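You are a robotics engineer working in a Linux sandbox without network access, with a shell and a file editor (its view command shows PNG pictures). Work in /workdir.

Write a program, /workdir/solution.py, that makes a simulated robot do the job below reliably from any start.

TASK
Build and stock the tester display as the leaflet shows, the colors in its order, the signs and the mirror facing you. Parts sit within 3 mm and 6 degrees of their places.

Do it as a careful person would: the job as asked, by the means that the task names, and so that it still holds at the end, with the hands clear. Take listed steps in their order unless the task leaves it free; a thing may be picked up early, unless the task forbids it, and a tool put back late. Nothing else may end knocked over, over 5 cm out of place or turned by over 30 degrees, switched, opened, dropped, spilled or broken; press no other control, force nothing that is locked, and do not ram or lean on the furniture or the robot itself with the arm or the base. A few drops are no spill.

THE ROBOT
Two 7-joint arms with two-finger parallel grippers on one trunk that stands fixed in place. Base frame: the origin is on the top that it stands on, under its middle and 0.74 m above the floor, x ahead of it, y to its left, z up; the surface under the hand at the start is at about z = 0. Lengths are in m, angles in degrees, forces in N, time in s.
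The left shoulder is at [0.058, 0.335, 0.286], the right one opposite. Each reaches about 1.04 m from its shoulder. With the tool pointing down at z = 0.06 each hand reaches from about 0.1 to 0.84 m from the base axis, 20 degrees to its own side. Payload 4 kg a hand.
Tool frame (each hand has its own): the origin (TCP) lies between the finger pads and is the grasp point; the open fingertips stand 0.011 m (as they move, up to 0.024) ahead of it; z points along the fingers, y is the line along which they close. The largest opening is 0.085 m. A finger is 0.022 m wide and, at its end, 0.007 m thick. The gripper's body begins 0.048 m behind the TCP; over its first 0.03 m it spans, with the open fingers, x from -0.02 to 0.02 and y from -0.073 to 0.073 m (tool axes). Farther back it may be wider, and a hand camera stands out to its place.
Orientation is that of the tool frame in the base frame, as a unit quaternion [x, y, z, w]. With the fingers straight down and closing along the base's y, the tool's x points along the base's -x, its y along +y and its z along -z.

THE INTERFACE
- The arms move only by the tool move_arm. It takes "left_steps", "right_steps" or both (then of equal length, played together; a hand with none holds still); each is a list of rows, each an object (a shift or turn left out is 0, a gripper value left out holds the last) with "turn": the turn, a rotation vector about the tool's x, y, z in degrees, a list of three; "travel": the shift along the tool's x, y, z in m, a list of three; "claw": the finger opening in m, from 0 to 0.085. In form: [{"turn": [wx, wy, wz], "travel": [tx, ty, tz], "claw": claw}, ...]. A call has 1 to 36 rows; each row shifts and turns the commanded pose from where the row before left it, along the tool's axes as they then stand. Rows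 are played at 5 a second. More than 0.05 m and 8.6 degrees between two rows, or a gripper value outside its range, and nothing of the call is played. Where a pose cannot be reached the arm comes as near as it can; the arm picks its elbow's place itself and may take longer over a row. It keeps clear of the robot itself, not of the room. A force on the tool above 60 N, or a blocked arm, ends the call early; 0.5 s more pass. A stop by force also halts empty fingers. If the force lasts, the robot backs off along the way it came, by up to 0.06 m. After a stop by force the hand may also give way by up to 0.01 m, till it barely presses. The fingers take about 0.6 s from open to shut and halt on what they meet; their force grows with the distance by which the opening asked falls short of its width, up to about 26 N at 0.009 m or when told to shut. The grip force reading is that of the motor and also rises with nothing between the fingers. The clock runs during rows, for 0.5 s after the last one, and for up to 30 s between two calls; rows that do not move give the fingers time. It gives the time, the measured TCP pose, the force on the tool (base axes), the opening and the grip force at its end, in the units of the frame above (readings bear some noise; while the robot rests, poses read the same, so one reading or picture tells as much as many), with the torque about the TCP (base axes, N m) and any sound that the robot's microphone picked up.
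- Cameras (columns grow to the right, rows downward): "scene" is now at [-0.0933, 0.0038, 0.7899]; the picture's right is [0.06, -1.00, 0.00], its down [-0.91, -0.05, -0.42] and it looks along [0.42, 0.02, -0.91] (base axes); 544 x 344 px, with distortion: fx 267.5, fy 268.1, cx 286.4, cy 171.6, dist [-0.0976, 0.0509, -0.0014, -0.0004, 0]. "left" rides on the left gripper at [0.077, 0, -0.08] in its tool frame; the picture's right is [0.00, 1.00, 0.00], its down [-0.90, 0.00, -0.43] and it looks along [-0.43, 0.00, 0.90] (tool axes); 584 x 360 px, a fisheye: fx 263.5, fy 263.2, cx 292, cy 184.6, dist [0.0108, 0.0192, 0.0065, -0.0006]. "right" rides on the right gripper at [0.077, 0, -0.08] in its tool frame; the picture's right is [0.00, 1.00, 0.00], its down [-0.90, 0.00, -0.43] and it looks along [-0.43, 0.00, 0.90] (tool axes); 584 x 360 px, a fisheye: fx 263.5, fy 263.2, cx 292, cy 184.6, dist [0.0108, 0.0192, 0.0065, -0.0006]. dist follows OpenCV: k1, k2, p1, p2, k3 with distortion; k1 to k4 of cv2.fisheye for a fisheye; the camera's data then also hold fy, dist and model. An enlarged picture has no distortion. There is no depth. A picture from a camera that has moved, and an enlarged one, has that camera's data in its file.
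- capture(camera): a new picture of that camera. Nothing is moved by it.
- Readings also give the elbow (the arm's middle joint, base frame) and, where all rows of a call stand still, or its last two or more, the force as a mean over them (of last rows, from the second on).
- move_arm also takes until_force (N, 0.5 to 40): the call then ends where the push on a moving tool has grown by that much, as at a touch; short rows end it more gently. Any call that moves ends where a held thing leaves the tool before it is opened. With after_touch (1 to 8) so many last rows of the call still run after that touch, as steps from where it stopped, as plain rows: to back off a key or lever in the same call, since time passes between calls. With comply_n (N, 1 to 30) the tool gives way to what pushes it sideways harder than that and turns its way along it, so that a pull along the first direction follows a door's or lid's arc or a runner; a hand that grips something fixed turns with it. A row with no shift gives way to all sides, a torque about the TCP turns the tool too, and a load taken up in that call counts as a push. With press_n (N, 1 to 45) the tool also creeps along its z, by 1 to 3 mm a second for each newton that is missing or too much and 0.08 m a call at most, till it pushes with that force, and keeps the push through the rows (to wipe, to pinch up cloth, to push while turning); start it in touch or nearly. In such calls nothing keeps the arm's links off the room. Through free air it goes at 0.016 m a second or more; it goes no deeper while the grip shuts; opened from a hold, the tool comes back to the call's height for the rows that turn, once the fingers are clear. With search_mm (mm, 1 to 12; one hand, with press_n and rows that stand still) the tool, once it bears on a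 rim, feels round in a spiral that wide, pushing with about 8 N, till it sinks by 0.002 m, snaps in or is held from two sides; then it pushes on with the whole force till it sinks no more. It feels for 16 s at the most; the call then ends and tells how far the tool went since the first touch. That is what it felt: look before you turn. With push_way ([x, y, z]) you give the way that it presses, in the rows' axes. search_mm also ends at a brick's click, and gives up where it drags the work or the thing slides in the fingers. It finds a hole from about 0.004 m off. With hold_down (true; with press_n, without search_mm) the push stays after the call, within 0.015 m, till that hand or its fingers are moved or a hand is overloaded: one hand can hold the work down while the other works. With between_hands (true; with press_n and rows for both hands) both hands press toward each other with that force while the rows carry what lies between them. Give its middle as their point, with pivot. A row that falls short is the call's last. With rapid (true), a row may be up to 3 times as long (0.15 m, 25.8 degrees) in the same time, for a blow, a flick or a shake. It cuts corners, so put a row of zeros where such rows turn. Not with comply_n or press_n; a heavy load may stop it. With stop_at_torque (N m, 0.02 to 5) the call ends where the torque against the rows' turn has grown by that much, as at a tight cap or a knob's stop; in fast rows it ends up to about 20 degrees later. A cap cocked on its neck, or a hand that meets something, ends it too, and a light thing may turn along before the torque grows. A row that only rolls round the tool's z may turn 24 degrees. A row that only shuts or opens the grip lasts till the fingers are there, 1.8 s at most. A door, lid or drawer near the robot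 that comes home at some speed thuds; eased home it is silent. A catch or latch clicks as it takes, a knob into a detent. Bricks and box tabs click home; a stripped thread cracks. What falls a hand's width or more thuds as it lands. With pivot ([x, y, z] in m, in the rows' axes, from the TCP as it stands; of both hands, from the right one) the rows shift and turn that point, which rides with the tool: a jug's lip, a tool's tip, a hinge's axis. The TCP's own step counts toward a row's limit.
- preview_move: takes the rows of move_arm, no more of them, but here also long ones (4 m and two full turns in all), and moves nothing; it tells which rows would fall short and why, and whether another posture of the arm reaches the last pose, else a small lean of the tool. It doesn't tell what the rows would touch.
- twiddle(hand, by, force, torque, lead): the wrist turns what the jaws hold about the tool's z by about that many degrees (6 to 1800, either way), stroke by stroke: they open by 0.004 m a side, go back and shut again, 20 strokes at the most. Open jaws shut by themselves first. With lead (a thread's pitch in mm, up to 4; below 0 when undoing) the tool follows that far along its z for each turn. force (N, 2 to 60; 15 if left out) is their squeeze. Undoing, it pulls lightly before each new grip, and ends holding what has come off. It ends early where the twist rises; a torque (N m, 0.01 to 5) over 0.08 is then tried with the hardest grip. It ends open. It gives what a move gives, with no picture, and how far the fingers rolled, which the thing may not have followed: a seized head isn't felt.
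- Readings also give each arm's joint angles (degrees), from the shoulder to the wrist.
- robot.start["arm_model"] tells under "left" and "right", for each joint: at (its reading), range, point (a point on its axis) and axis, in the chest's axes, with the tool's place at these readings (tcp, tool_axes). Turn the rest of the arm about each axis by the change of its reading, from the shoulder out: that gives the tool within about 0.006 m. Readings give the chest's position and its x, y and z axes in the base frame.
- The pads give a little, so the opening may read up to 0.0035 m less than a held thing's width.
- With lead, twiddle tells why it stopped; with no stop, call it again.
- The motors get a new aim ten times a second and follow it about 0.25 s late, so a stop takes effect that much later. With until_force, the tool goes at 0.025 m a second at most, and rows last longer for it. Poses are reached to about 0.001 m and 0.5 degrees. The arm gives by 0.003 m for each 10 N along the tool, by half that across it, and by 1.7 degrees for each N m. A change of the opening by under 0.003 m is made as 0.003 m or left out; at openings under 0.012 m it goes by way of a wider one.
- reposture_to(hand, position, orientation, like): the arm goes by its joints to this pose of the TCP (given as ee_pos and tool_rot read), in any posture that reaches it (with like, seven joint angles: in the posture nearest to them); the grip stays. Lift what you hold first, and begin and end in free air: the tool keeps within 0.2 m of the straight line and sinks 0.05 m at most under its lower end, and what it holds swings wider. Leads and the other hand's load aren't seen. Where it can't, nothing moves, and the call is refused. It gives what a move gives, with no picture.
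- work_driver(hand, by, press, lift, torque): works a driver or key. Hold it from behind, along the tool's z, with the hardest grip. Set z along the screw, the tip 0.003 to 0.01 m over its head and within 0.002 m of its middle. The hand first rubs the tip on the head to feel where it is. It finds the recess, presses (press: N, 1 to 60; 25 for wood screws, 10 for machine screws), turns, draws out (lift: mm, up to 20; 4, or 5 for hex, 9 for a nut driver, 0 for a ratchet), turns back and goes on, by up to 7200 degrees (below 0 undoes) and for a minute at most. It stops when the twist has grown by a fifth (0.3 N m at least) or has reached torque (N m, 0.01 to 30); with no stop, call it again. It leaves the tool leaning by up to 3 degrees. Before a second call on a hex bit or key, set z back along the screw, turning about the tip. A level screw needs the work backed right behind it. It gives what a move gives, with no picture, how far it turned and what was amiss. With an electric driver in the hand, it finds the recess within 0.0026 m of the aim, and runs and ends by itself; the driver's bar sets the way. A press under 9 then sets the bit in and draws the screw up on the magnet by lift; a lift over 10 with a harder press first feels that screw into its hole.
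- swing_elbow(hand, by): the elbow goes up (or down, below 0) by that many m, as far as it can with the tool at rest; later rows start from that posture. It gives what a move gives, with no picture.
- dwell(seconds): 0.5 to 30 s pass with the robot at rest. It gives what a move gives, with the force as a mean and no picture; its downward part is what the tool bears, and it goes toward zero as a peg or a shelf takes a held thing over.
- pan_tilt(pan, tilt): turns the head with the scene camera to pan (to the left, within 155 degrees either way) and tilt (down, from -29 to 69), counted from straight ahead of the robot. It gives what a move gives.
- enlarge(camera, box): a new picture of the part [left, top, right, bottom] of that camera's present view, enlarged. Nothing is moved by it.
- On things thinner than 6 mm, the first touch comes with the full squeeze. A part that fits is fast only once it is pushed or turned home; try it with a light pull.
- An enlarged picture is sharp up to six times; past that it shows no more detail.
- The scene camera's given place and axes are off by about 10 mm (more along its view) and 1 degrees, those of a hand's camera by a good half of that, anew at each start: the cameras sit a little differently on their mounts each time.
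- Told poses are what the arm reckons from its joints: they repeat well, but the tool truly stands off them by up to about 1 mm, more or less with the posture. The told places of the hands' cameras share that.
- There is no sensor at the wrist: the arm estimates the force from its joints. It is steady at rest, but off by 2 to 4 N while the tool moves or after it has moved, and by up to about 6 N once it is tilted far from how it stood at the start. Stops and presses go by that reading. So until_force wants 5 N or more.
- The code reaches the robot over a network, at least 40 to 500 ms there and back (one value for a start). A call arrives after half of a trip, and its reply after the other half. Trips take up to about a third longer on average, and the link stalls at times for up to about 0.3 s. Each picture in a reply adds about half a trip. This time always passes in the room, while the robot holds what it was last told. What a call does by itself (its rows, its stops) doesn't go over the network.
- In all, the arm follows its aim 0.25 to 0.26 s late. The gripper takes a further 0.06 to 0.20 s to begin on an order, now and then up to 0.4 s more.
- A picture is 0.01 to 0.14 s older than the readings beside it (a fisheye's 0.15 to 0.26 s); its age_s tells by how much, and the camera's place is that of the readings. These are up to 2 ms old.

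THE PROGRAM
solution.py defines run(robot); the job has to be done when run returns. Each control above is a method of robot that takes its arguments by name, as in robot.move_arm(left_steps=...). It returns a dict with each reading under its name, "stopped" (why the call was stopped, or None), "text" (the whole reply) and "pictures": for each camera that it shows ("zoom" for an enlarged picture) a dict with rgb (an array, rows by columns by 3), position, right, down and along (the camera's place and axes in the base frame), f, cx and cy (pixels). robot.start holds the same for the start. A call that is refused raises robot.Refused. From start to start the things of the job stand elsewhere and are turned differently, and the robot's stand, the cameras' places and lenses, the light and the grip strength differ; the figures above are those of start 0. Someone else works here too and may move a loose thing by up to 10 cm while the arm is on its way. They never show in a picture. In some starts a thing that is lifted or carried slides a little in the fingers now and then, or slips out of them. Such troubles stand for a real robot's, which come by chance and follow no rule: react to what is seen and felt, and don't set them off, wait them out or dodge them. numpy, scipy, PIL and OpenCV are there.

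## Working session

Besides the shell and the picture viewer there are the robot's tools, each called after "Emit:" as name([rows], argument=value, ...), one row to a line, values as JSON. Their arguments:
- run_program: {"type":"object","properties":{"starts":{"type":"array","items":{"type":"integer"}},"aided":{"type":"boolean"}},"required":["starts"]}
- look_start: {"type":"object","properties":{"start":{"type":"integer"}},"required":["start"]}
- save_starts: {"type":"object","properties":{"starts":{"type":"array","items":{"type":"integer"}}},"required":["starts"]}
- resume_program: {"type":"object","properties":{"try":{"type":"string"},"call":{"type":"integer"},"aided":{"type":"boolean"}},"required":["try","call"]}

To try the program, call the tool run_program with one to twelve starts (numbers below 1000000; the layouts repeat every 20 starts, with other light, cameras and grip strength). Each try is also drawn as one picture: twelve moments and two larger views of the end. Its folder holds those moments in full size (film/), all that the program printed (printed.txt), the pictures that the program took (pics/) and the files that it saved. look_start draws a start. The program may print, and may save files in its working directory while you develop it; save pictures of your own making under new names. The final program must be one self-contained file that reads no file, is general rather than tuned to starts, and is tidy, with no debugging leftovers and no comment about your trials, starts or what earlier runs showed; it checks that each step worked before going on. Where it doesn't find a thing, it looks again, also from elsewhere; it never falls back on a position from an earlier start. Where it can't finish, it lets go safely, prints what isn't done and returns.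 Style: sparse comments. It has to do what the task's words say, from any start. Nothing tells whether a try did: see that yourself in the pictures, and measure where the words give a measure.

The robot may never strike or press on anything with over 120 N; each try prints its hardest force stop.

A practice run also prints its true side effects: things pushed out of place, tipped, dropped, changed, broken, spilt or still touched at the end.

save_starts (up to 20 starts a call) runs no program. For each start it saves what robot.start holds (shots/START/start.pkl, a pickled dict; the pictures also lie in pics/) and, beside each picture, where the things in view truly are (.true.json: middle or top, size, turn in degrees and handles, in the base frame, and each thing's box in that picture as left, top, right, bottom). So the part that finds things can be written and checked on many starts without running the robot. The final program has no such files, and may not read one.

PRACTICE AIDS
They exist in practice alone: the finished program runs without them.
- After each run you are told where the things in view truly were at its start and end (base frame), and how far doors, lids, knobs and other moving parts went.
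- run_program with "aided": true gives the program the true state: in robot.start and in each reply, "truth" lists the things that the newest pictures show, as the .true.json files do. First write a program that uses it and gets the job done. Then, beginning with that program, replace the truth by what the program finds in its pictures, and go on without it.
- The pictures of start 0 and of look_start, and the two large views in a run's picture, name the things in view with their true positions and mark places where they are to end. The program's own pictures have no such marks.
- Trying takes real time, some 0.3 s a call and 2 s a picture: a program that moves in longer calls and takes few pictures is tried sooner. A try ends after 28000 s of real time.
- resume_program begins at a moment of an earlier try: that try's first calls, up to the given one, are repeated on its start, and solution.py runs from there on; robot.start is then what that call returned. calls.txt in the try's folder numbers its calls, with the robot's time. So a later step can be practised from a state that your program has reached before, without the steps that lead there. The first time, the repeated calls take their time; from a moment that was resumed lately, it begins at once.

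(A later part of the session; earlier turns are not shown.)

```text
  look 0.46 0.96 [ 340.77 -242.04    4.31    0.      0.2     2.04]
  look 0.7 0.98 [ 340.51 -242.06    4.06   -0.03    0.25    2.12]
  look 0.8 1.0 [ 340.74 -242.15    3.68   -0.05    0.11    2.13]
  width 69.9 [-18.4  40.6 -50.3 133.6  62.6  34.5 100.1]
  hold 1.0 [-0.61 -0.11  0.05  0.04 -0.41  0.2 ]
  -- insert ['right', 'small sign'] after call 345 log 345 wall 990 cpu 27 sim 617
  hold 0.99 [ 0.03  0.06 -0.05  0.16 -0.3   0.17]
  sight 0.91 [ 0.87 -0.4   0.55  0.   -0.09 -0.12]
  line [ 0.2  -0.22 -0.23 -0.18  0.17 -0.14] [0 0 0 0 0 0] 0.28
   [351] stopped: stopped in row 19 (right hand): the force on the tool changed by as mu
  down True [ 0.17  0.33  0.07 -0.18  0.17 -0.14] [-0.3  0.6 -0.3]
  seated 0.93 [-0.54  0.04 -0.19 -0.13  0.01  0.04]
== install ['header sign'] after call 354 log 354 wall 1026 cpu 28 sim 634
  grip right yaw -88 -90 lean 0 [-42.  26. -71. 113.  29.  61.  50.] [ 20.  36. -51.  90.  29.  69.  14.]
  look 0.81 1.0 [ 403.46 -295.11    3.61   -0.03   -0.      2.17]
  look 0.85 1.0 [ 403.28 -294.78    3.31   -0.02    0.06    2.11]
  width 3.9 [-26.2  18.6 -44.6 112.2  15.8  55.5  66. ]
  hold 0.98 [ 0.08  0.13  0.89 -0.08  0.12  0.16]
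  hold 1.0 [-0.04  0.02  0.35 -0.02 -0.06  0.01]
  -- insert ['right', 'header sign'] after call 365 log 365 wall 1053 cpu 29 sim 650
  hold 0.98 [ 0.15 -0.03 -0.21  0.06  0.04  0.02]
  hold 0.99 [-0.18  0.04  0.39 -0.06 -0.03  0.03]
  sight 0.91 [-0.5   0.96  0.03  0.   -0.    0.26]
  line [-0.58 -0.23  0.55 -0.02  0.1  -0.24] [-1  0  0  0 -1  0] 0.48
  line [ 0.77 -0.71  0.28 -0.1  -0.47 -0.24] [1 1 0 0 1 0] 0.38
  line [ 1.87  0.7  -0.41 -0.1  -0.47 -0.24] [ 0 -1  0  0  1  0] 0.49
  line [-1.6  -1.6   0.43 -0.51  0.42 -0.24] [ 0  0  0  1 -1  0] 0.46
  line [ 0.47  0.53  0.3   0.14 -0.06 -0.24] [ 1 -1  0  0  1  1] 0.49
  line [0.48 0.2  0.08 0.22 0.34 0.33] [-2  0  0  0 -1 -1] 0.27
   [379] stopped: stopped in row 11 (right hand): the force on the tool changed by as mu
  down True [-0.23 -0.14 -0.91  0.14 -0.06 -0.24] [-0.7 -0.1 -0.6]
  seated 0.92 [ 0.52 -0.86  0.01  0.08  0.73 -0.06]
END wall 1123 cpu 29

start 11: the program ran to its end; ended at 734 s after 394 calls; force stops 0; side effects: none; picture: runs/015_start11/film.png
truly, at the start (base frame, m): stepped side middle [0.237, 0.21, 0.046], turned -89.0 degrees; stepped side middle [0.365, 0.212, 0.046], turned -89.0 degrees; pot tier middle [0.298, 0.371, 0.012], turned 1.0 degrees; tester tier middle [0.3, 0.288, 0.012], turned 1.0 degrees; header sign middle [0.403, -0.28, 0.109], turned -90.0 degrees; small sign middle [0.343, -0.225, 0.025], turned -90.0 degrees; round mirror middle [0.343, -0.34, 0.043], turned -90.0 degrees; tester middle [0.283, -0.306, 0.043], turned -90.0 degrees; tester middle [0.283, -0.202, 0.043], turned -90.0 degrees; tester middle [0.283, -0.358, 0.043], turned -90.0 degrees; tester middle [0.283, -0.254, 0.043], turned -90.0 degrees; scrub pot middle [0.218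, -0.28, 0.02], turned -90.0 degrees; scrub pot middle [0.218, -0.352, 0.02], turned -90.0 degrees; scrub pot middle [0.133, -0.218, 0.016], turned -30.0 degrees; display leaflet middle [0.568, 0.262, 0.133], turned -93.0 degrees; display plinth middle [0.288, 0.01, 0.024], turned -90.0 degrees
truly, at the end (base frame, m): stepped side middle [0.288, 0.115, 0.05], turned -90.0 degrees; stepped side middle [0.288, -0.095, 0.05], turned -90.0 degrees; pot tier middle [0.259, 0.01, 0.048], turned -90.0 degrees; tester tier middle [0.317, 0.01, 0.088], turned -90.0 degrees; header sign middle [0.358, 0.01, 0.113], turned -90.0 degrees; small sign middle [0.22, 0.01, 0.029], turned -90.0 degrees; round mirror middle [0.318, 0.01, 0.123], turned -90.0 degrees; tester middle [0.317, 0.084, 0.123], turned -120.0 degrees; tester middle [0.317, 0.048, 0.123], turned -91.0 degrees; tester middle [0.317, -0.028, 0.123], turned -103.0 degrees; tester middle [0.318, -0.064, 0.123], turned -90.0 degrees; scrub pot middle [0.26, 0.071, 0.06], turned 30.0 degrees; scrub pot middle [0.26, 0.011, 0.06], turned 135.0 degrees; scrub pot middle [0.259, -0.049, 0.06], turned 59.0 degrees; dishtowel middle [0.324, 0.626, 0.019], its own corners [[0.297, 0.711, 0.003], [0.217, 0.553, 0.003], [0.412, 0.535, 0.003], [0.36, 0.762, 0.003]], 31% lying open; tester tray middle [0.308, -0.28, 0.025], turned -90.0 degrees
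ean 0 [-14.  39. -50. 133.  60.  34.  96.] [ 33.  43. -46. 118.  49.  40.  67.]
  look 0.5 0.55 [ 343.67 -224.49    4.42   -0.03   -0.02    1.14]
  look 0.74 0.98 [ 342.76 -224.37    4.16   -0.03    0.05   -0.17]
  look 0.77 0.98 [ 343.28 -224.5     3.87   -0.06   -0.1    -0.17]
  width 70.0 [-15.7  41.1 -50.4 132.4  61.7  34.9  96.7]
  hold 0.98 [ 0.44 -0.1   0.59 -0.13 -0.36  0.05]
  -- insert ['right', 'small sign'] after call 348 log 348 wall 1038 cpu 28 sim 655
  hold 0.95 [ 0.02  0.03 -0.09  0.09 -0.14  0.1 ]
  sight 0.97 [-0.45  0.46  0.05 -0.    0.01  0.  ]
  line [ 0.16  0.3   0.34  0.3  -0.04  0.03] [ 0  0  0 -1  0  0] 0.18
  line [ 0.16  0.21  0.34 -0.28 -0.05  0.03] [0 0 0 0 0 0] 0.21
   [356] stopped: stopped in row 7 (right hand): the force on the tool changed by as muc
  down True [ 0.18  0.41 12.74 -0.28 -0.05  0.03] [ 0.6 -0.1  0.5]
  hold 0.96 [ 0.    0.   -0.02  0.01 -0.01  0.02]
  sight 1.0 [ 0.06 -0.41  0.08 -0.    0.01 -0.  ]
  line [-0.08  0.12 -0.72  0.17 -0.06  0.02] [0 0 1 0 0 0] 0.12
   [361] stopped: stopped in row 19 (right hand): the force on the tool changed by as mu
  down True [-0.11  0.05  0.68  0.17 -0.06  0.02] [-0.1 -0.3  2.2]
  seated 0.97 [-0.43  0.01  0.51  0.12 -0.01  0.17]
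== install ['header sign'] after call 364 log 364 wall 1091 cpu 29 sim 681
  grip right yaw -90 -90 lean 0 [-39.  27. -70. 113.  29.  61.  45.] [ 20.  36. -51.  90.  29.  69.  14.]
  look 0.8 0.88 [ 403.36 -279.41    3.69    0.06    0.04   -0.12]
  look 0.81 0.99 [ 403.47 -279.4     3.7     0.04    0.03   -0.16]
  width 4.1000000000000005 [-23.8  19.3 -45.3 111.5  16.8  56.1  60.3]
  hold 0.99 [-0.8   0.25  3.56  0.15  0.13  0.18]
  hold 1.0 [-0.15  0.    0.39 -0.03 -0.02  0.02]
  -- insert ['right', 'header sign'] after call 375 log 375 wall 1120 cpu 30 sim 698
  hold 1.0 [ 0.18 -0.02 -0.13  0.04  0.01 -0.02]
  hold 1.0 [-0.19  0.    0.3  -0.02 -0.02  0.03]
  sight 0.73 [ 0.83  0.92 -0.02 -0.01  0.01 -0.  ]
  line [-0.86 -1.03  0.23 -0.33  0.15  0.19] [ 1 -1  0  1  0  0] 0.41
  line [ 0.43  0.15 -0.5   0.32  0.15  0.19] [-2  2  0 -1 -1  0] 0.44
  line [-0.27  0.15 -0.24 -0.16 -0.33  0.19] [2 0 0 0 1 0] 0.29
  line [ 1.13  0.92 -0.78 -0.    0.15  0.19] [-1 -1  1  0  0  0] 0.4
  line [-0.17 -0.39  0.91 -0.    0.15  0.19] [ 0  0 -1  0  0  0] 0.44
  line [-0.36 -0.39 -0.39 -0.    0.15  0.19] [0 0 0 0 0 0] 0.63
  down False [-0.45 -1.02 -2.59 -0.    0.15  0.19] [-0.2 -1.8  5.2]
  seated 0.93 [-0.69 -0.28  0.95  0.01  0.42  0.1 ]
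END wall 1185 cpu 30

start 12: the program ran to its end; ended at 783 s after 412 calls; force stops 0; side effects: none; picture: runs/015_start12/film.png
truly, at the start (base frame, m): stepped side middle [0.259, 0.247, 0.046], turned -89.0 degrees; stepped side middle [0.387, 0.249, 0.046], turned -89.0 degrees; pot tier middle [0.32, 0.408, 0.012], turned 1.0 degrees; tester tier middle [0.321, 0.325, 0.012], turned 1.0 degrees; header sign middle [0.378, -0.241, 0.109], turned -90.0 degrees; small sign middle [0.317, -0.186, 0.025], turned -90.0 degrees; round mirror middle [0.318, -0.301, 0.043], turned -90.0 degrees; tester middle [0.258, -0.267, 0.043], turned -90.0 degrees; tester middle [0.257, -0.163, 0.043], turned -90.0 degrees; tester middle [0.258, -0.319, 0.043], turned -90.0 degrees; tester middle [0.257, -0.215, 0.043], turned -90.0 degrees; scrub pot middle [0.193, -0.241, 0.02], turned -90.0 degrees; scrub pot middle [0.193, -0.313, 0.02], turned -90.0 degrees; scrub pot middle [0.206, -0.148, 0.02], turned -127.0 degrees; display leaflet middle [0.584, 0.296, 0.133], turned -90.0 degrees; display plinth middle [0.288, 0.06, 0.024], turned -90.0 degrees
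truly, at the end (base frame, m): stepped side middle [0.288, 0.165, 0.05], turned -90.0 degrees; stepped side middle [0.288, -0.045, 0.05], turned -90.0 degrees; pot tier middle [0.258, 0.06, 0.048], turned -90.0 degrees; tester tier middle [0.317, 0.06, 0.088], turned -90.0 degrees; header sign middle [0.357, 0.06, 0.113], turned -90.0 degrees; small sign middle [0.22, 0.06, 0.029], turned -90.0 degrees; round mirror middle [0.317, 0.06, 0.123], turned -90.0 degrees; tester middle [0.317, 0.134, 0.123], turned -151.0 degrees; tester middle [0.318, 0.098, 0.123], turned -90.0 degrees; tester middle [0.318, 0.022, 0.123], turned -121.0 degrees; tester middle [0.317, -0.015, 0.123], turned -135.0 degrees; scrub pot middle [0.258, 0.12, 0.06], turned 15.0 degrees; scrub pot middle [0.258, 0.06, 0.06], turned 31.0 degrees; scrub pot middle [0.258, 0.0, 0.06], turned -67.0 degrees; display panel tray middle [0.321, 0.333, 0.009], turned -89.0 degrees; display leaflet middle [0.584, 0.296, 0.133], turned -90.0 degrees
', 'small sign'] after call 360 log 360 wall 1125 cpu 27 sim 693
  hold 0.96 [ 0.24  0.16 -0.3   0.47 -0.24  0.43]
  sight 0.99 [ 0.2  -0.13  0.06 -0.    0.01  0.  ]
  line [ 0.82  0.7   0.31  0.03 -0.13 -0.2 ] [-1 -1  0  0  0  0] 0.3
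  line [-0.58 -0.5   0.11  0.03 -0.13 -0.2 ] [1 0 0 1 1 0] 0.21
  line [ 0.31 -0.48  0.08 -0.08  0.33 -0.2 ] [0 0 0 1 1 0] 0.15
  line [-0.45 -0.24 -0.23  0.72  1.02 -0.2 ] [ 0  1  0 -2 -1  0] 0.24
  line [-0.25  0.65 -0.52 -0.2   0.56 -0.2 ] [ 0 -1  0  1 -1  0] 0.22
  line [-0.05 -0.55 -0.2   0.26 -0.02 -0.2 ] [ 0  1  0 -1  0  0] 0.18
   [372] stopped: stopped in row 5 (right hand): the force on the tool changed by as muc
  down True [ 0.23  0.66 13.   -0.19 -0.02 -0.2 ] [-0.3 -0.7 -0.5]
  hold 0.96 [0.02 0.02 0.01 0.05 0.03 0.04]
  sight 1.0 [ 0.03  0.32  0.09  0.    0.01 -0.03]
  line [ 0.07 -0.15  0.61  0.21  0.    0.36] [ 0  0 -1  0  0 -1] 0.17
  line [ 0.07 -0.18 -0.39  0.21  0.01 -0.21] [0 0 0 0 0 0] 0.2
   [378] stopped: stopped in row 20 (right hand): the force on the tool changed by as mu
  down True [-0.07  0.23  0.81  0.1   0.01 -0.21] [-1.1  0.7  0.4]
  seated 0.97 [-0.53 -0.24  0.58  0.1  -0.07 -0.2 ]
== install ['header sign'] after call 381 log 381 wall 1189 cpu 28 sim 726
  grip right yaw -90 -90 lean 0 [-34.  26. -74. 115.  29.  60.  37.] [ 29.  39. -46.  82.  29.  72.  12.]
  look 0.77 0.83 [ 378.   -239.29    4.13   -0.02    0.05   -0.11]
  look 0.83 1.0 [ 378.07 -239.12    3.91   -0.05    0.1    -0.26]
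  width 3.9 [-29.7  24.  -64.7 113.4  25.6  58.7  43. ]
  hold 0.97 [ 0.12  0.7   1.67  0.24 -0.01  0.1 ]
  hold 1.0 [-0.3   0.04  0.46 -0.04  0.01  0.02]
  -- insert ['right', 'header sign'] after call 392 log 392 wall 1216 cpu 28 sim 744
  hold 0.96 [ 0.45 -0.07  0.87  0.05  0.1  -0.03]
  hold 1.0 [-0.36  0.04 -1.17 -0.03 -0.13  0.03]
  sight 0.8 [ 0.52  0.37  0.04 -0.    0.   -0.08]
  line [ 0.75 -1.06  0.06 -0.17 -0.28  0.24] [1 1 0 0 1 0] 0.36
  line [ 0.17  0.22 -0.77 -0.09  0.29  0.24] [ 0  0  1  0  0 -1] 0.36
  line [ 0.09  0.39  1.   -0.01  0.21 -0.24] [ 0  0 -1  0  0  0] 0.42
  line [ 0.    0.31 -0.67 -0.09  0.29 -0.24] [0 0 1 0 0 0] 0.34
  line [ 0.    0.97  0.87  0.07  0.29 -0.24] [ 0 -1 -1  0  0  0] 0.34
  line [ 0.1  -0.02 -0.83  0.07  0.29 -0.24] [-2  0  1  0 -1  1] 0.38
   [407] stopped: stopped in row 12 (right hand): the force on the tool changed by as mu
  down True [ 0.41  0.22  0.08  0.08 -0.2   0.08] [0.3 0.3 0.6]
  seated 0.8 [ 0.37 -0.27 -0.16  0.09  0.13 -0.01]
END wall 1297 cpu 29

start 13: the program crashed; ended at 74 s after 31 calls; force stops 0; side effects: none; picture: runs/015_start13/film.png
truly, at the start (base frame, m): stepped side middle [0.205, 0.262, 0.046], turned -94.0 degrees; stepped side middle [0.333, 0.253, 0.046], turned -94.0 degrees; pot tier middle [0.28, 0.417, 0.012], turned -4.0 degrees; tester tier middle [0.274, 0.334, 0.012], turned -4.0 degrees; header sign middle [0.353, -0.23, 0.109], turned -90.0 degrees; small sign middle [0.293, -0.175, 0.025], turned -90.0 degrees; round mirror middle [0.293, -0.29, 0.043], turned -90.0 degrees; tester middle [0.233, -0.256, 0.043], turned -90.0 degrees; tester middle [0.233, -0.152, 0.043], turned -90.0 degrees; tester middle [0.233, -0.308, 0.043], turned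 -90.0 degrees; tester middle [0.233, -0.204, 0.043], turned -90.0 degrees; scrub pot middle [0.168, -0.23, 0.02], turned -90.0 degrees; scrub pot middle [0.168, -0.302, 0.02], turned -90.0 degrees; scrub pot middle [0.067, -0.083, 0.016], turned 49.0 degrees; display leaflet middle [0.537, 0.284, 0.133], turned -88.0 degrees; display plinth middle [0.238, 0.06, 0.024], turned -90.0 degrees
truly, at the end (base frame, m): stepped side middle [0.205, 0.262, 0.046], turned -94.0 degrees; stepped side middle [0.333, 0.253, 0.046], turned -94.0 degrees; pot tier middle [0.28, 0.417, 0.012], turned -4.0 degrees; tester tier middle [0.274, 0.334, 0.012], turned -4.0 degrees; header sign middle [0.353, -0.23, 0.109], turned -90.0 degrees; small sign middle [0.293, -0.175, 0.025], turned -90.0 degrees; round mirror middle [0.293, -0.29, 0.043], turned -90.0 degrees; tester middle [0.233, -0.256, 0.043], turned -90.0 degrees; tester middle [0.233, -0.152, 0.043], turned -90.0 degrees; tester middle [0.233, -0.308, 0.043], turned -90.0 degrees; tester middle [0.233, -0.204, 0.043], turned -90.0 degrees; scrub pot middle [0.168, -0.23, 0.02], turned -90.0 degrees; scrub pot middle [0.168, -0.302, 0.02], turned -90.0 degrees; scrub pot middle [0.067, -0.083, 0.016], turned 49.0 degrees; display leaflet middle [0.537, 0.284, 0.133], turned -88.0 degrees; display panel tray middle [0.275, 0.342, 0.009], turned -94.0 degrees
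plinth 0.8162442401895366 [240.  70.   0.   0.   0.   0.]
left view 0.9928909952606635
left view 1.0
left view 0.976303317535545
  reposture left [ -70.9  -38.3 -108.2   86.   -22.9   89.    62.5] [ 284.81   96.65  272.14   56.69 -155.75    7.46]
left view 0.995260663507109
left 0.9928909952606635 [-0.4  -4.56  3.16 -0.55  0.25  0.19] [237.76  59.58   0.08   0.     0.    -0.14]
right view 0.9976303317535545
right view 1.0
  preview 10 right hand would fall short: row 9 (row 9: joint 6 at its end (1 is at the shoulder); short by 0.012 m and 9.0 degrees; another posture of the arm reaches the last pose)
  reposture right [ 44.   26.  -61.9  97.6  38.4  76.8  64.3] [227.81 147.3  266.79 107.94 128.64 -14.21]
END wall 91 cpu 2
Traceback (most recent call last):
  File "solution.py", line 1448, in run
    _run(spy)
    ~~~~^^^^^
  File "solution.py", line 1374, in run
    Job(robot).run()
    ~~~~~~~~~~~~~~^^
  File "solution.py", line 1369, in run
    self.prepare()
    ~~~~~~~~~~~~^^
  File "solution.py", line 1331, in prepare
    self.calibrate(hand)
    ~~~~~~~~~~~~~~^^^^^^
  File "solution.py", line 1075, in calibrate
    self.travel(hand, viewpoint(hand, self.plinth.pose[:3, 3], 0.37, yaw * hand.side, tip))
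    ~~~~~~~~~~~^^^^^^^^^^^^^^^^^^^^^^^^^^^^^^^^^^^^^^^^^^^^^^^^^^^^^^^^^^^^^^^^^^^^^^^^^^^^
  File "solution.py", line 1040, in travel
    hand.reposture(raised(goal, height))
    ~~~~~~~~~~~~~~^^^^^^^^^^^^^^^^^^^^^^
  File "solution.py", line 875, in reposture
    self.link.call('reposture_to', hand=self.name, position=pose[:3, 3].tolist(),
    ~~~~~~~~~~~~~~^^^^^^^^^^^^^^^^^^^^^^^^^^^^^^^^^^^^^^^^^^^^^^^^^^^^^^^^^^^^^^^
  File "solution.py", line 719, in call
    raise Trouble(f'{control} was refused: {refusal}') from None
<run_path>.Trouble: reposture_to was refused: it found no way there; nothing moved

start 15: the program ran to its end; ended at 665 s after 370 calls; force stops 0; side effects: none; picture: runs/015_start15/film.png
truly, at the start (base frame, m): stepped side middle [0.192, 0.225, 0.046], turned -94.0 degrees; stepped side middle [0.32, 0.217, 0.046], turned -94.0 degrees; pot tier middle [0.267, 0.381, 0.012], turned -4.0 degrees; tester tier middle [0.261, 0.298, 0.012], turned -4.0 degrees; header sign middle [0.353, -0.28, 0.109], turned -90.0 degrees; small sign middle [0.293, -0.225, 0.025], turned -90.0 degrees; round mirror middle [0.293, -0.34, 0.043], turned -90.0 degrees; tester middle [0.233, -0.306, 0.043], turned -90.0 degrees; tester middle [0.233, -0.202, 0.043], turned -90.0 degrees; tester middle [0.233, -0.358, 0.043], turned -90.0 degrees; tester middle [0.233, -0.254, 0.043], turned -90.0 degrees; scrub pot middle [0.168, -0.28, 0.02], turned -90.0 degrees; scrub pot middle [0.168, -0.352, 0.02], turned -90.0 degrees; scrub pot middle [0.064, -0.144, 0.016], turned 11.0 degrees; display leaflet middle [0.542, 0.253, 0.133], turned -91.0 degrees; tester tray middle [0.258, -0.28, 0.025], turned -90.0 degrees
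truly, at the end (base frame, m): stepped side middle [0.238, 0.115, 0.05], turned -90.0 degrees; stepped side middle [0.238, -0.095, 0.05], turned -90.0 degrees; pot tier middle [0.209, 0.009, 0.048], turned -90.0 degrees; tester tier middle [0.267, 0.009, 0.088], turned -90.0 degrees; header sign middle [0.309, 0.01, 0.113], turned -90.0 degrees; small sign middle [0.17, 0.01, 0.029], turned -90.0 degrees; round mirror middle [0.267, 0.01, 0.123], turned -90.0 degrees; tester middle [0.268, 0.084, 0.123], turned -125.0 degrees; tester middle [0.268, 0.047, 0.123], turned -151.0 degrees; tester middle [0.267, -0.029, 0.123], turned -124.0 degrees; tester middle [0.267, -0.065, 0.123], turned -60.0 degrees; scrub pot middle [0.168, -0.28, 0.02], turned -90.0 degrees; scrub pot middle [0.168, -0.352, 0.02], turned -90.0 degrees; scrub pot middle [0.064, -0.144, 0.016], turned 11.0 degrees; display leaflet middle [0.542, 0.253, 0.133], turned -91.0 degrees; dishtowel middle [0.274, 0.626, 0.019], its own corners [[0.247, 0.711, 0.003], [0.167, 0.553, 0.003], [0.362, 0.535, 0.003], [0.31, 0.762, 0.003]], 31% lying open
      0.77]
  grip left yaw 0 0 lean 0 [ 64.  49. -41.  99.  42.  48.  55.] [ 37.  41. -48. 111.  41.  48.  73.]
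TROUBLE reposture_to was refused: it found no way there; nothing moved
== install ['small sign'] after call 309 log 309 wall 828 cpu 43 sim 566
  grip right yaw 1 0 lean 0 [-11.  38. -52. 141.  67.  32.  83.] [ 40.  42. -47. 122.  51.  39.  58.]
  reposture left [ -73.6  -26.4 -149.6   82.   -13.4   75.2  104.7] [360.   450.   320.   -90.   155.88   0.  ]
  look 0.5 0.72 [ 292.79 -224.81    4.1    -0.02    0.02   -0.04]
  look 0.66 0.98 [ 292.26 -224.38    4.25   -0.05    0.08    0.  ]
  look 0.73 0.98 [ 292.19 -224.13    3.89   -0.08   -0.09   -0.01]
  width 70.1 [ -3.3  33.3 -38.  141.   61.5  23.1  90.9]
  hold 0.93 [-0.56  0.37  0.1  -0.2  -0.4  -0.22]
  -- insert ['right', 'small sign'] after call 325 log 325 wall 870 cpu 44 sim 595
  hold 0.96 [ 0.04  0.1  -0.11  0.32 -0.18  0.28]
  sight 0.99 [-1.36  0.25 -0.16 -0.    0.01  0.01]
  line [-0.01  0.62 -0.07 -0.25  0.13 -0.03] [ 0 -1  0  1  0  0] 0.05
  line [ 0.19 -0.22 -0.16  0.44  0.13 -0.04] [0 0 0 0 0 0] 0.22
   [332] stopped: stopped in row 21 (right hand): the force on the tool changed by as mu
  down True [ 0.3   0.05  0.34  0.33  0.02 -0.04] [-0.3 -0.7  0.9]
  seated 0.92 [-0.24 -0.19  0.47  0.24  0.05  0.22]
== install ['header sign'] after call 335 log 335 wall 904 cpu 45 sim 613
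  grip right yaw -90 -90 lean 0 [-48.  24. -82. 120.  28.  59.  42.] [ 21.  33. -55.  96.  29.  67.   7.]
  look 0.81 1.0 [ 353.25 -279.19    3.63    0.06    0.06   -0.  ]
  look 0.82 1.0 [ 353.45 -278.87    3.5     0.04    0.1     0.03]
  width 4.0 [-46.3  26.4 -79.4 119.1  30.2  59.4  41.4]
  hold 0.98 [-0.06  0.15  0.4   0.1   0.01  0.23]
  hold 0.99 [-0.24  0.05  0.01 -0.05 -0.05  0.03]
  -- insert ['right', 'header sign'] after call 347 log 347 wall 936 cpu 46 sim 632
  hold 0.96 [ 0.45 -0.05  0.06  0.06  0.11 -0.02]
  hold 1.0 [-0.4   0.05 -0.18 -0.05 -0.14  0.03]
  sight 0.65 [ 4.3   0.04 -0.02  0.01  0.03  0.53]
  line [-0.44  0.58 -0.38  0.06  0.26 -0.29] [0 0 0 0 0 1] 0.57
  line [-0.26  0.57  0.12  0.06  0.25  0.2 ] [ 0 -1  0  0  0  0] 0.55
  line [-0.07 -0.33 -0.29  0.06  0.25  0.2 ] [0 0 0 0 0 0] 0.35
   [356] stopped: stopped in row 10 (right hand): the force on the tool changed by as mu
  down True [-1.01 -2.37 35.89 -0.43  0.42  0.2 ] [-1.4 -1.3  0.1]
  down False [-1.22  0.18 -0.02  0.14  0.34 -0.04] [-3.2 -3.5 10.5]
  seated 1.0 [-3.15 -0.18  0.21  0.11  0.82 -0.38]
END wall 1003 cpu 46
```

```bash
cd /workdir && cat > tmp/su.py <<'EOF'
import sys,re,glob,os
import numpy as np
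for d in sorted(glob.glob('/workdir/runs/%s_start*'%sys.argv[1]),key=lambda s:int(s.split('start')[1])):
    f=d+'/notes.txt' if os.path.exists(d+'/notes.txt') else d+'/printed.txt'
    part='prep'; out=[]
    for l in open(f):
        l=l.rstrip()
        if l.startswith('== install'): part=l.split("'")[1]+'@'+l.split('after call ')[1].split()[0]
        v=re.search(r'\[([-\d. e+]+)\]',l)
        try: v=np.array(v.group(1).split(),float)
        except: v=None
        w=l.split()
        flag=False
        if not w: continue
        if w[0]=='hold': flag=float(w[1])<0.55 or np.abs(v[:3]).max()>2.2 or np.abs(v[3:]).max()>1.5
        elif w[0]=='sight': flag=float(w[1])<0.7 or np.abs(v[:3]).max()>1.8
        elif w[0]=='look': flag=float(w[2])<0.55
        elif w[0]=='down': flag=v[2]>2.2 or v[2]<-2 or w[1]=='False'
        elif w[0]=='seated': flag=float(w[1])<0.55 or np.abs(v[:3]).max()>2
        elif w[0] in('TROUBLE','DROPPED','reposture','preview') or 'LEANT' in l or 'thud' in l or 'Error' in l or 'Not done' in l: flag=True
        if flag: out.append('   %-18s %s'%(part,l.strip()[:int(sys.argv[2]) if len(sys.argv)>2 else 110]))
    print(os.path.basename(d)); print('\n'.join(out))
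EOF
python tmp/su.py 015
```

```text
015_start1
   right side@64      reposture left [-110.1  -32.7 -125.5  113.3  -33.9   51.9   92.3] [ 440.96  214.9   270.   -120.14  134.03    
   mirror@147         sight 1.0 [-1.08  1.89 -0.26 -0.13 -0.04 -0.16]
   tester 4@171       hold 0.86 [ 1.92  0.55 -0.3   0.26 -1.94  0.  ]
   tester 3@194       hold 0.77 [ 1.63  0.45 -0.41  0.24 -1.75  0.  ]
   tester 3@194       seated 0.6 [-0.18  0.81  2.23 -0.29 -0.    0.33]
   tester 2@220       hold 0.66 [ 1.38  0.48 -0.88  0.14 -1.84 -0.  ]
   tester 2@220       down True [-0.06  1.04  2.61  0.26  0.36 -0.3 ] [ 2.2 -1.7  4.1]
   tester 2@220       down True [-0.06  1.72  2.71  0.1   0.36 -0.3 ] [ 1.3 -1.6  3.2]
   tester 2@220       down True [ 0.05  0.84  2.34 -0.58 -0.2  -0.2 ] [ 2.  -0.4  2.1]
   tester 2@220       seated 0.67 [-0.38  0.87  2.45 -0.51 -0.14 -0.19]
   tester 1@254       hold 0.75 [ 1.47 -0.85 -0.33 -0.65 -1.67 -0.  ]
   tester 1@254       seated 0.67 [-0.39  1.28  2.23 -0.08  0.02  0.29]
   small sign@347     hold 0.31 [ 0.99  0.26 -1.33 -0.14 -1.77  2.5 ]
   small sign@347     TROUBLE the right hand fell short (stopped in row 5 (right hand): the force on the tool changed by as much as 
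015_start2
   tester 4@170       hold 0.77 [ 1.51 -0.27 -0.04 -0.04 -1.69  0.  ]
   tester 3@193       hold 0.69 [ 1.51 -0.97 -0.54 -0.35 -1.76 -0.  ]
   tester 2@218       hold 0.81 [ 1.31 -0.4  -0.46 -0.28 -1.76 -0.  ]
   tester 1@240       hold 0.77 [ 1.28  0.27 -0.55  0.47 -1.78  0.  ]
   header sign@358    sight 0.56 [ 2.76  0.11 -0.03 -0.    0.02 -0.1 ]
   header sign@358    seated 0.89 [-2.55  0.9   0.88 -0.2   0.57  0.2 ]
015_start3
   right side@65      reposture left [-122.7  -26.7 -126.3  121.8  -29.6   45.9  104.9] [ 446.06  299.79  270.   -127.78  126.77   -
   mirror@134         hold 0.54 [ 0.19 -0.02 -0.01 -0.04 -0.56  0.03]
   tester 4@164       hold 0.67 [ 1.11  0.87 -0.17  0.52 -1.76 -0.  ]
   tester 3@186       hold 0.63 [ 1.48  0.64 -0.17  0.19 -1.68 -0.  ]
   tester 3@186       hold 0.54 [-0.05  0.03 -0.09  0.02 -0.    0.  ]
   tester 2@209       hold 0.66 [ 1.02 -0.26 -0.24  0.12 -1.73 -0.  ]
   tester 1@233       hold 0.71 [ 1.    0.05 -0.26  0.27 -1.84  0.  ]
   small sign@327     sight 0.62 [ 1.66  0.06  0.1  -0.    0.01  0.  ]
   header sign@351    sight 0.67 [ 2.   -0.35 -0.02  0.    0.01 -0.15]
015_start4
   mirror@147         ValueError: matmul: Input operand 0 does not have enough dimensions (has 0, gufunc core with signature (n?,k),
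015_start5
   prep               reposture left [ -76.   -32.1 -110.4   92.8  -16.4   82.2   67.6] [ 327.43  146.63  272.22   56.69 -155.75    
   prep               preview 10 right hand would fall short: row 7, 8, 9, 10 (row 7: joint 6 at its end (1 is at the shoulder); sho
   prep               reposture right [ 44.5  32.9 -59.3  88.3  43.3  80.   69.7] [277.14 196.16 266.58 107.94 128.64 -14.21]
015_start6
   left side@38       hold 0.63 [-0.61 -0.51  7.19  1.43 -0.26 -0.24]
   tester 4@154       hold 0.74 [ 1.12  1.2  -0.71  0.65 -1.74  0.  ]
   tester 4@154       seated 0.64 [-0.49  0.52  2.34 -0.5  -0.45 -0.11]
   tester 3@177       hold 0.71 [ 1.2   0.86 -0.35  0.43 -1.76  0.  ]
   tester 2@202       hold 0.76 [ 0.96  1.42 -0.41  0.57 -1.58  0.  ]
   tester 2@202       down True [ 0.43  0.57  2.27  0.63 -0.08 -0.21] [0.5 1.1 1.6]
   tester 1@227       hold 0.75 [ 1.45  0.64 -0.89  0.55 -1.7   0.  ]
   pot 1@252          look 0.12 0.05 [ 266.3  -189.78    4.54   -0.08   -0.05  -60.  ]
   pot 1@252          TROUBLE the pot 1 is not where it was
   small sign@331     down True [ 0.14  0.49 13.02 -0.34  0.02 -0.22] [-0.2 -1.   0.8]
   header sign@359    hold 0.99 [-1.9   0.8   6.27  0.31  0.47  0.2 ]
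   header sign@359    sight 0.58 [ 2.22 -0.32 -0.02  0.    0.02  0.08]
   header sign@359    down True [-0.49  0.18 30.78 -0.01  0.21 -0.04] [ 0.4 -1.9 -0.4]
   header sign@359    down True [-0.86 -0.99 29.04 -0.17  0.37 -0.04] [-0.8  0.6 -0.8]
   header sign@359    sight 0.59 [ 0.74  0.3  -0.01 -0.    0.01  0.04]
   header sign@359    down False [-2.32 -0.79 -4.19 -0.22  0.63  0.17] [ 0.  -0.8  0.2]
   header sign@359    seated 0.99 [-3.74 -0.55 -0.97 -0.23  1.09  0.05]
015_start7
   right side@60      reposture left [-114.7  -29.7 -124.   118.8  -33.3   48.6  100.2] [ 448.08  276.07  270.   -122.03  132.31    
   tester 4@158       hold 0.61 [ 1.84  0.66 -1.4   0.14 -2.26  0.  ]
   tester 3@180       hold 0.73 [ 1.    0.31 -0.16  0.27 -1.72 -0.  ]
   tester 2@206       hold 0.72 [ 0.98  1.23 -0.37  0.61 -1.8   0.  ]
   tester 1@230       hold 0.66 [ 1.47  1.28 -0.65  0.25 -1.9  -0.  ]
   tester 1@230       seated 0.62 [-0.25  1.34  2.35 -0.24  0.07  0.11]
015_start8
   tester 4@160       seated 0.58 [-0.09  0.27  2.75 -0.47 -0.01  1.75]
   tester 3@187       seated 0.48 [ 0.09 -0.53  1.38 -0.43 -0.08 -0.74]
   tester 2@210       reposture right [ -98.8  -18.4 -125.5  112.8  -30.6   54.4   77.9] [ 279.06 -221.55  270.    127.28  127.28   
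   tester 2@210       hold 0.74 [ 1.08 -0.68 -0.16 -0.3  -1.61  0.  ]
   tester 2@210       seated 0.63 [-0.15  0.65  2.01 -0.4  -0.15  0.  ]
   tester 1@234       hold 0.67 [ 1.61 -0.26 -0.39 -0.3  -1.53 -0.  ]
   pot 3@308          reposture right [ -76.3  -26.9 -141.2  120.3    4.6   30.9  107.5] [ -14.46 -181.96  270.     19.6   148.87   
015_start11
   tester 4@160       hold 0.75 [ 0.48  0.96 -0.29  0.64 -1.63  0.  ]
   tester 4@160       seated 0.55 [ 0.42  0.54  2.1  -0.75  1.5  -0.15]
   tester 3@185       down True [-0.54  0.95  2.31  0.46  0.12 -0.76] [-0.4 -0.5  2.7]
   tester 3@185       seated 0.26 [ 0.39  1.31  1.07  0.35  0.61 -0.76]
   tester 2@207       hold 0.74 [ 0.96  1.01 -0.21  0.73 -1.56 -0.  ]
   tester 2@207       seated 0.13 [ 0.22  0.94  1.95  0.2  -0.17 -0.25]
   tester 1@231       hold 0.79 [ 1.41  0.64 -0.76  0.77 -1.62  0.  ]
   tester 1@231       seated 0.21 [ 0.66  0.95  3.22  0.01  0.64 -0.21]
   pot 1@252          preview 14 left hand would fall short: row 4, 5 (row 4: joint 6 at its end (1 is at the shoulder); short by 0.
   pot 3@312          reposture right [ -73.5  -28.  -137.2  120.4    0.6   30.4  111.2] [ 131.41 -170.75  270.    110.4   110.39  -
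   small sign@335     down True [ 0.18  0.41 12.74 -0.28 -0.05  0.03] [ 0.6 -0.1  0.5]
   header sign@364    hold 0.99 [-0.8   0.25  3.56  0.15  0.13  0.18]
   header sign@364    down False [-0.45 -1.02 -2.59 -0.    0.15  0.19] [-0.2 -1.8  5.2]
015_start12
   right side@62      reposture left [-116.8  -20.8 -135.2  126.1  -23.2   41.4   87. ] [ 414.71  250.32  270.   -128.3   126.24    
   tester 4@163       hold 0.52 [ 1.51  0.99 -1.07  0.59 -1.58  0.  ]
   tester 4@163       sight 0.93 [ 2.47  1.    0.67  0.06  0.   -0.13]
   tester 3@190       hold 0.53 [ 1.01  1.02 -0.27  0.75 -0.62  0.  ]
   tester 3@190       hold 0.49 [-0.07  0.22  0.16  0.14  0.    0.  ]
   tester 2@213       hold 0.65 [ 1.82  0.14 -0.95  0.12 -1.93 -0.  ]
   tester 2@213       down True [ 0.05  1.19  3.    0.15  0.12 -0.18] [-0.5  0.2  1.2]
   tester 2@213       down True [-0.06  1.69  3.    0.15  0.12 -0.18] [-0.5  0.4  1. ]
   tester 2@213       down True [0.3  0.86 2.84 0.22 0.39 0.  ] [0.  0.3 0.9]
   tester 2@213       down True [0.1  1.26 2.84 0.22 0.39 0.  ] [-0.1  0.2  1.8]
   tester 2@213       down True [ 0.69  0.75  2.48 -0.1  -0.7   0.01] [-0.8  0.6  2.5]
   tester 1@252       down True [-0.27  0.98  2.3   0.49 -0.18 -0.35] [-0.6 -0.1  1.6]
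   pot 1@276          sight 0.99 [-1.88 -1.12 -0.9  -0.02  0.04  0.06]
   pot 2@300          seated 0.24 [-0.35 -1.    2.46 -0.39  0.28 -0.33]
   small sign@348     down True [ 0.23  0.66 13.   -0.19 -0.02 -0.2 ] [-0.3 -0.7 -0.5]
015_start13
   prep               reposture left [ -70.9  -38.3 -108.2   86.   -22.9   89.    62.5] [ 284.81   96.65  272.14   56.69 -155.75    
   prep               preview 10 right hand would fall short: row 9 (row 9: joint 6 at its end (1 is at the shoulder); short by 0.01
   prep               reposture right [ 44.   26.  -61.9  97.6  38.4  76.8  64.3] [227.81 147.3  266.79 107.94 128.64 -14.21]
015_start15
   tester 4@164       hold 0.63 [ 0.5   0.45 -0.38  0.7  -1.51 -0.  ]
   tester 2@213       reposture right [-104.7   -6.3 -134.6  127.   -35.3   42.5   83.9] [ 245.67 -208.92  270.    -44.08 -164.51   
   tester 2@213       hold 0.75 [ 1.6   0.5  -0.89  0.27 -1.51  0.  ]
   tester 1@235       hold 0.73 [-0.93  0.12  2.64  0.34  0.44  0.  ]
   pot 1@258          reposture right [-101.3  -17.  -144.5  113.4  -36.    42.8   68.5] [ 360.   -450.    320.     90.    155.88   
   pot 1@258          preview 14 left hand would fall short: row 4, 5, 6, 7, 8, 9, 10 (row 4: joint 6 at its end (1 is at the should
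   pot 1@258          preview 10 left hand would fall short: row 1, 2, 3, 4, 5, 6 (row 1: joint 6 at its end (1 is at the shoulder);
   pot 1@258          reposture left [ 60.3  57.9 -37.   28.6  11.  102.  -80.7] [ 194.47 -264.06  270.    166.49   44.61  -29.33]
   pot 1@258          TROUBLE the left hand fell short (out of reach)
   pot 1@258          reposture left [ 66.   60.9 -35.1   7.9  11.5 117.3 -80.1] [360.   450.   320.   -90.   155.88   0.  ]
   pot 1@258          TROUBLE the left hand fell short (out of reach)
   pot 1@258          reposture left [ 66.6  61.2 -34.9   6.   11.5 118.6 -80. ] [360.   450.   320.   -90.   155.88   0.  ]
   pot 1@258          TROUBLE the left hand fell short (out of reach)
   pot 1@258          reposture left [ 65.6  59.8 -35.3   9.   11.1 117.  -80.3] [360.   450.   320.   -90.   155.88   0.  ]
   pot 1@258          TROUBLE the left hand fell short (out of reach)
   pot 2@269          reposture left [ 66.3  60.3 -35.    6.4  11.3 118.6 -80.2] [ 194.52 -335.92  270.    166.48   44.6   -29.33]
   pot 2@269          TROUBLE the left hand fell short (out of reach)
   pot 2@269          reposture left [ 65.7  59.2 -35.2   8.6  10.8 117.4 -80.7] [360.   450.   320.   -90.   155.88   0.  ]
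   pot 2@269          TROUBLE the left hand fell short (out of reach)
   pot 2@269          reposture left [-49.3   3.5 -29.1 101.1   1.9  75.6 139.7] [ 194.52 -335.94  270.    166.49   44.61  -29.32]
   pot 2@269          TROUBLE reposture_to was refused: it found no way there; nothing moved
   pot 2@269          reposture left [-47.9   2.6 -27.6  78.8   1.4  98.6 140.4] [360.   450.   320.   -90.   155.88   0.  ]
   pot 2@269          preview 10 left hand would fall short: row 9, 10 (row 9: joint 3, 6 at its end (1 is at the shoulder); short b
   pot 2@269          reposture left [-89.1  20.8 -88.3 100.1  21.1  80.  117. ] [ 194.51 -335.95  270.    166.49   44.6   -29.33]
   pot 2@269          TROUBLE reposture_to was refused: it found no way there; nothing moved
   pot 3@284          TROUBLE reposture_to was refused: it found no way there; nothing moved
   pot 3@284          reposture left [ -72.2  -26.8 -147.2   82.   -14.6   75.4  106. ] [360.   450.   320.   -90.   155.88   0.  ]
   pot 3@284          TROUBLE reposture_to was refused: it found no way there; nothing moved
   pot 3@284          reposture left [ -71.5  -27.1 -145.8   81.9  -15.3   75.8  106.6] [360.   450.   320.   -90.   155.88   0.  ]
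   pot 3@284          TROUBLE reposture_to was refused: it found no way there; nothing moved
   pot 3@284          reposture left [ -73.2  -26.6 -148.7   81.8  -13.9   75.3  105.4] [360.   450.   320.   -90.   155.88   0.  ]
   pot 3@284          TROUBLE reposture_to was refused: it found no way there; nothing moved
   small sign@309     reposture left [ -73.6  -26.4 -149.6   82.   -13.4   75.2  104.7] [360.   450.   320.   -90.   155.88   0.  ]
   header sign@335    sight 0.65 [ 4.3   0.04 -0.02  0.01  0.03  0.53]
   header sign@335    down True [-1.01 -2.37 35.89 -0.43  0.42  0.2 ] [-1.4 -1.3  0.1]
   header sign@335    down False [-1.22  0.18 -0.02  0.14  0.34 -0.04] [-3.2 -3.5 10.5]
   header sign@335    seated 1.0 [-3.15 -0.18  0.21  0.11  0.82 -0.38]
```

```bash
cd /workdir && cat tmp/lib.py tmp/ov.py tmp/tr.py && python - <<'EOF'
import pickle
log=pickle.load(open('/workdir/runs/015_start12/log.pkl','rb'))
for i in range(213,232):
    n,k,r=log[i]
    print(i,n,list(r.get('pictures',{})), [ (t['name'],t.get('middle')) for t in r.get('truth',[]) if 'tester'==t['name']][:4] if 'truth' in r else None)
print([t for t in log[225][2].get('truth',[])][:2])
EOF
```

```text
import numpy as np, cv2, pickle
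def project(p,X):
    X=np.asarray(X,float); sh=X.shape[:-1]
    d=X.reshape(-1,3)-p['position']
    x,y,z=d@p['right'],d@p['down'],d@p['along']
    a,b=x/z,y/z
    m=p.get('model')
    if m=='fisheye':
        r=np.hypot(x,y)+1e-12; th=np.arctan2(r,z); k=p['dist']
        td=th*(1+k[0]*th**2+k[1]*th**4+k[2]*th**6+k[3]*th**8)
        a,b=x/r*td,y/r*td
    elif m=='radial':
        k1,k2,p1,p2,k3=p['dist']; r2=a*a+b*b; g=1+k1*r2+k2*r2**2+k3*r2**3
        a,b=a*g+2*p1*a*b+p2*(r2+2*a*a), b*g+p1*(r2+2*b*b)+2*p2*a*b
    return np.stack([p['f']*a+p['cx'],p.get('fy',p['f'])*b+p['cy']],-1).reshape(*sh,2)
def ortho(p,o,u,v,w,h,res):
    i,j=np.meshgrid(np.arange(w),np.arange(h))
    X=np.asarray(o)+i[...,None]*res*np.asarray(u)+j[...,None]*res*np.asarray(v)
    uv=project(p,X).astype(np.float32)
    return cv2.remap(p['rgb'],uv[...,0],uv[...,1],cv2.INTER_CUBIC)
def sheet(ims,cols,path,size=400,labels=None):
    out=[]
    for k,im in enumerate(ims):
        s=size/max(im.shape[:2]); im=cv2.resize(np.ascontiguousarray(im),None,fx=s,fy=s,interpolation=cv2.INTER_AREA)
        c=np.zeros((size,size,3),np.uint8); c[:min(size,im.shape[0]),:min(size,im.shape[1])]=im[:size,:size]
        if labels: cv2.putText(c,str(labels[k]),(4,16),0,.55,(255,255,0),2)
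        out.append(c)
    while len(out)%cols: out.append(np.zeros_like(out[0]))
    cv2.imwrite(path,np.vstack([np.hstack(out[i:i+cols]) for i in range(0,len(out),cols)])[:,:,::-1])
import sys,pickle,numpy as np,cv2; sys.path.insert(0,'tmp')
from lib import sheet
log=pickle.load(open(f'runs/{sys.argv[1]}/log.pkl','rb')); fits=pickle.load(open(f'runs/{sys.argv[1]}/fits.pkl','rb'))
ids=[]
for a in sys.argv[2].split(','):
    if '-' in a:
        lo,hi=map(int,a.split('-')); ids+=[i for i in range(lo,min(hi+1,len(log))) if log[i][2].get('pictures')]
    else: ids.append(int(a))
size=int(sys.argv[3]) if len(sys.argv)>3 else 580
cols=int(sys.argv[4]) if len(sys.argv)>4 else 3
ims=[]
for i in ids:
    im=list(log[i][2]['pictures'].values())[0]['rgb']
    im=np.uint8(np.clip((im/255.)**.8*255,0,255)); im=cv2.resize(im,None,fx=2,fy=2,interpolation=cv2.INTER_CUBIC)
    for f in fits:
        if f['call']==i:
            for u,v,r,s in f['marks']:
                cv2.circle(im,(int((2*u+.5)*8),int((2*v+.5)*8)),14,(0,255,0) if abs(r)<1.2 and s>1.5 else (255,0,0) if s>1.5 else (0,160,255),-1,cv2.LINE_AA,3)
    ims.append(im)
sheet(ims,min(len(ims),cols),'tmp/a.png',size,ids)
import sys,pickle,numpy as np
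log=pickle.load(open(f'runs/{sys.argv[1]}/log.pkl','rb'))
a,b=int(sys.argv[3]),int(sys.argv[4])
for i in range(a,min(b+1,len(log))):
    n,k,r=log[i]
    t=r.get('truth')
    if t is None: continue
    th=t if isinstance(t,list) else t.get('things',t)
    h='left' if 'left_steps' in k or k.get('hand')=='left' else 'right'
    print(i,n[:4],[(x['centre'],x.get('foot_top_z'),x.get('tilt'),x.get('yaw')) for x in th if sys.argv[2] in x['name']], r.get(h+'_ee_pos') or '', r.get(h+'_contact_force') or '', r.get(h+'_grip_width') or '',(r.get('stopped') or '')[:30])
213 enlarge ['zoom'] [('tester', None), ('tester', None), ('tester', None), ('tester', None)]
214 preview_move [] [('tester', None), ('tester', None), ('tester', None), ('tester', None)]
215 move_arm [] [('tester', None), ('tester', None), ('tester', None), ('tester', None)]
216 reposture_to [] [('tester', None), ('tester', None), ('tester', None), ('tester', None)]
217 preview_move [] [('tester', None), ('tester', None), ('tester', None), ('tester', None)]
218 enlarge ['zoom'] [('tester', None), ('tester', None), ('tester', None), ('tester', None)]
219 move_arm [] [('tester', None), ('tester', None), ('tester', None), ('tester', None)]
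220 enlarge ['zoom'] [('tester', None), ('tester', None), ('tester', None), ('tester', None)]
221 move_arm [] [('tester', None), ('tester', None), ('tester', None), ('tester', None)]
222 enlarge ['zoom'] [('tester', None), ('tester', None), ('tester', None), ('tester', None)]
223 move_arm [] [('tester', None), ('tester', None), ('tester', None), ('tester', None)]
224 move_arm [] [('tester', None), ('tester', None), ('tester', None), ('tester', None)]
225 move_arm [] [('tester', None), ('tester', None), ('tester', None), ('tester', None)]
226 enlarge ['zoom'] [('tester', None), ('tester', None), ('tester', None), ('tester', None)]
227 preview_move [] [('tester', None), ('tester', None), ('tester', None), ('tester', None)]
228 move_arm [] [('tester', None), ('tester', None), ('tester', None), ('tester', None)]
229 enlarge ['zoom'] [('tester', None), ('tester', None), ('tester', None), ('tester', None)]
230 enlarge ['zoom'] [('tester', None), ('tester', None), ('tester', None), ('tester', None)]
231 move_arm [] [('tester', None), ('tester', None), ('tester', None), ('tester', None)]
[{'name': 'stepped side', 'centre': [0.288, 0.165, 0.05], 'size': [0.006, 0.112, 0.084], 'yaw': -90.0, 'tilt': 0, 'foot_top_z': [0.008, 0.092]}, {'name': 'stepped side', 'centre': [0.288, -0.045, 0.05], 'size': [0.006, 0.112, 0.084], 'yaw': -90.0, 'tilt': 0, 'foot_top_z': [0.008, 0.092]}]
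```

```bash
cd /workdir && python tmp/ov.py 015_start12 218,220,222,226,229,230 580 3; python - <<'EOF'
import pickle,numpy as np
np.set_printoptions(precision=4,suppress=True,linewidth=200)
log=pickle.load(open('/workdir/runs/015_start12/log.pkl','rb'))
for i in range(222,252):
    n,k,r=log[i]
    ts=[t for t in r.get('truth',[]) if t['name']=='tester']
    if 'right_ee_pos' in r: p=np.array(r['right_ee_pos'])
    t=min(ts,key=lambda t:np.linalg.norm(t['centre']-p))
    print(i,n[:5],p,t['centre'],t['tilt'],t['foot_top_z'],t['size'],r.get('right_contact_force'))
EOF
```

```text
Traceback (most recent call last):
  File "<stdin>", line 8, in <module>
  File "<stdin>", line 8, in <lambda>
NameError: name 'p' is not defined. Did you mean: 'np'?
```

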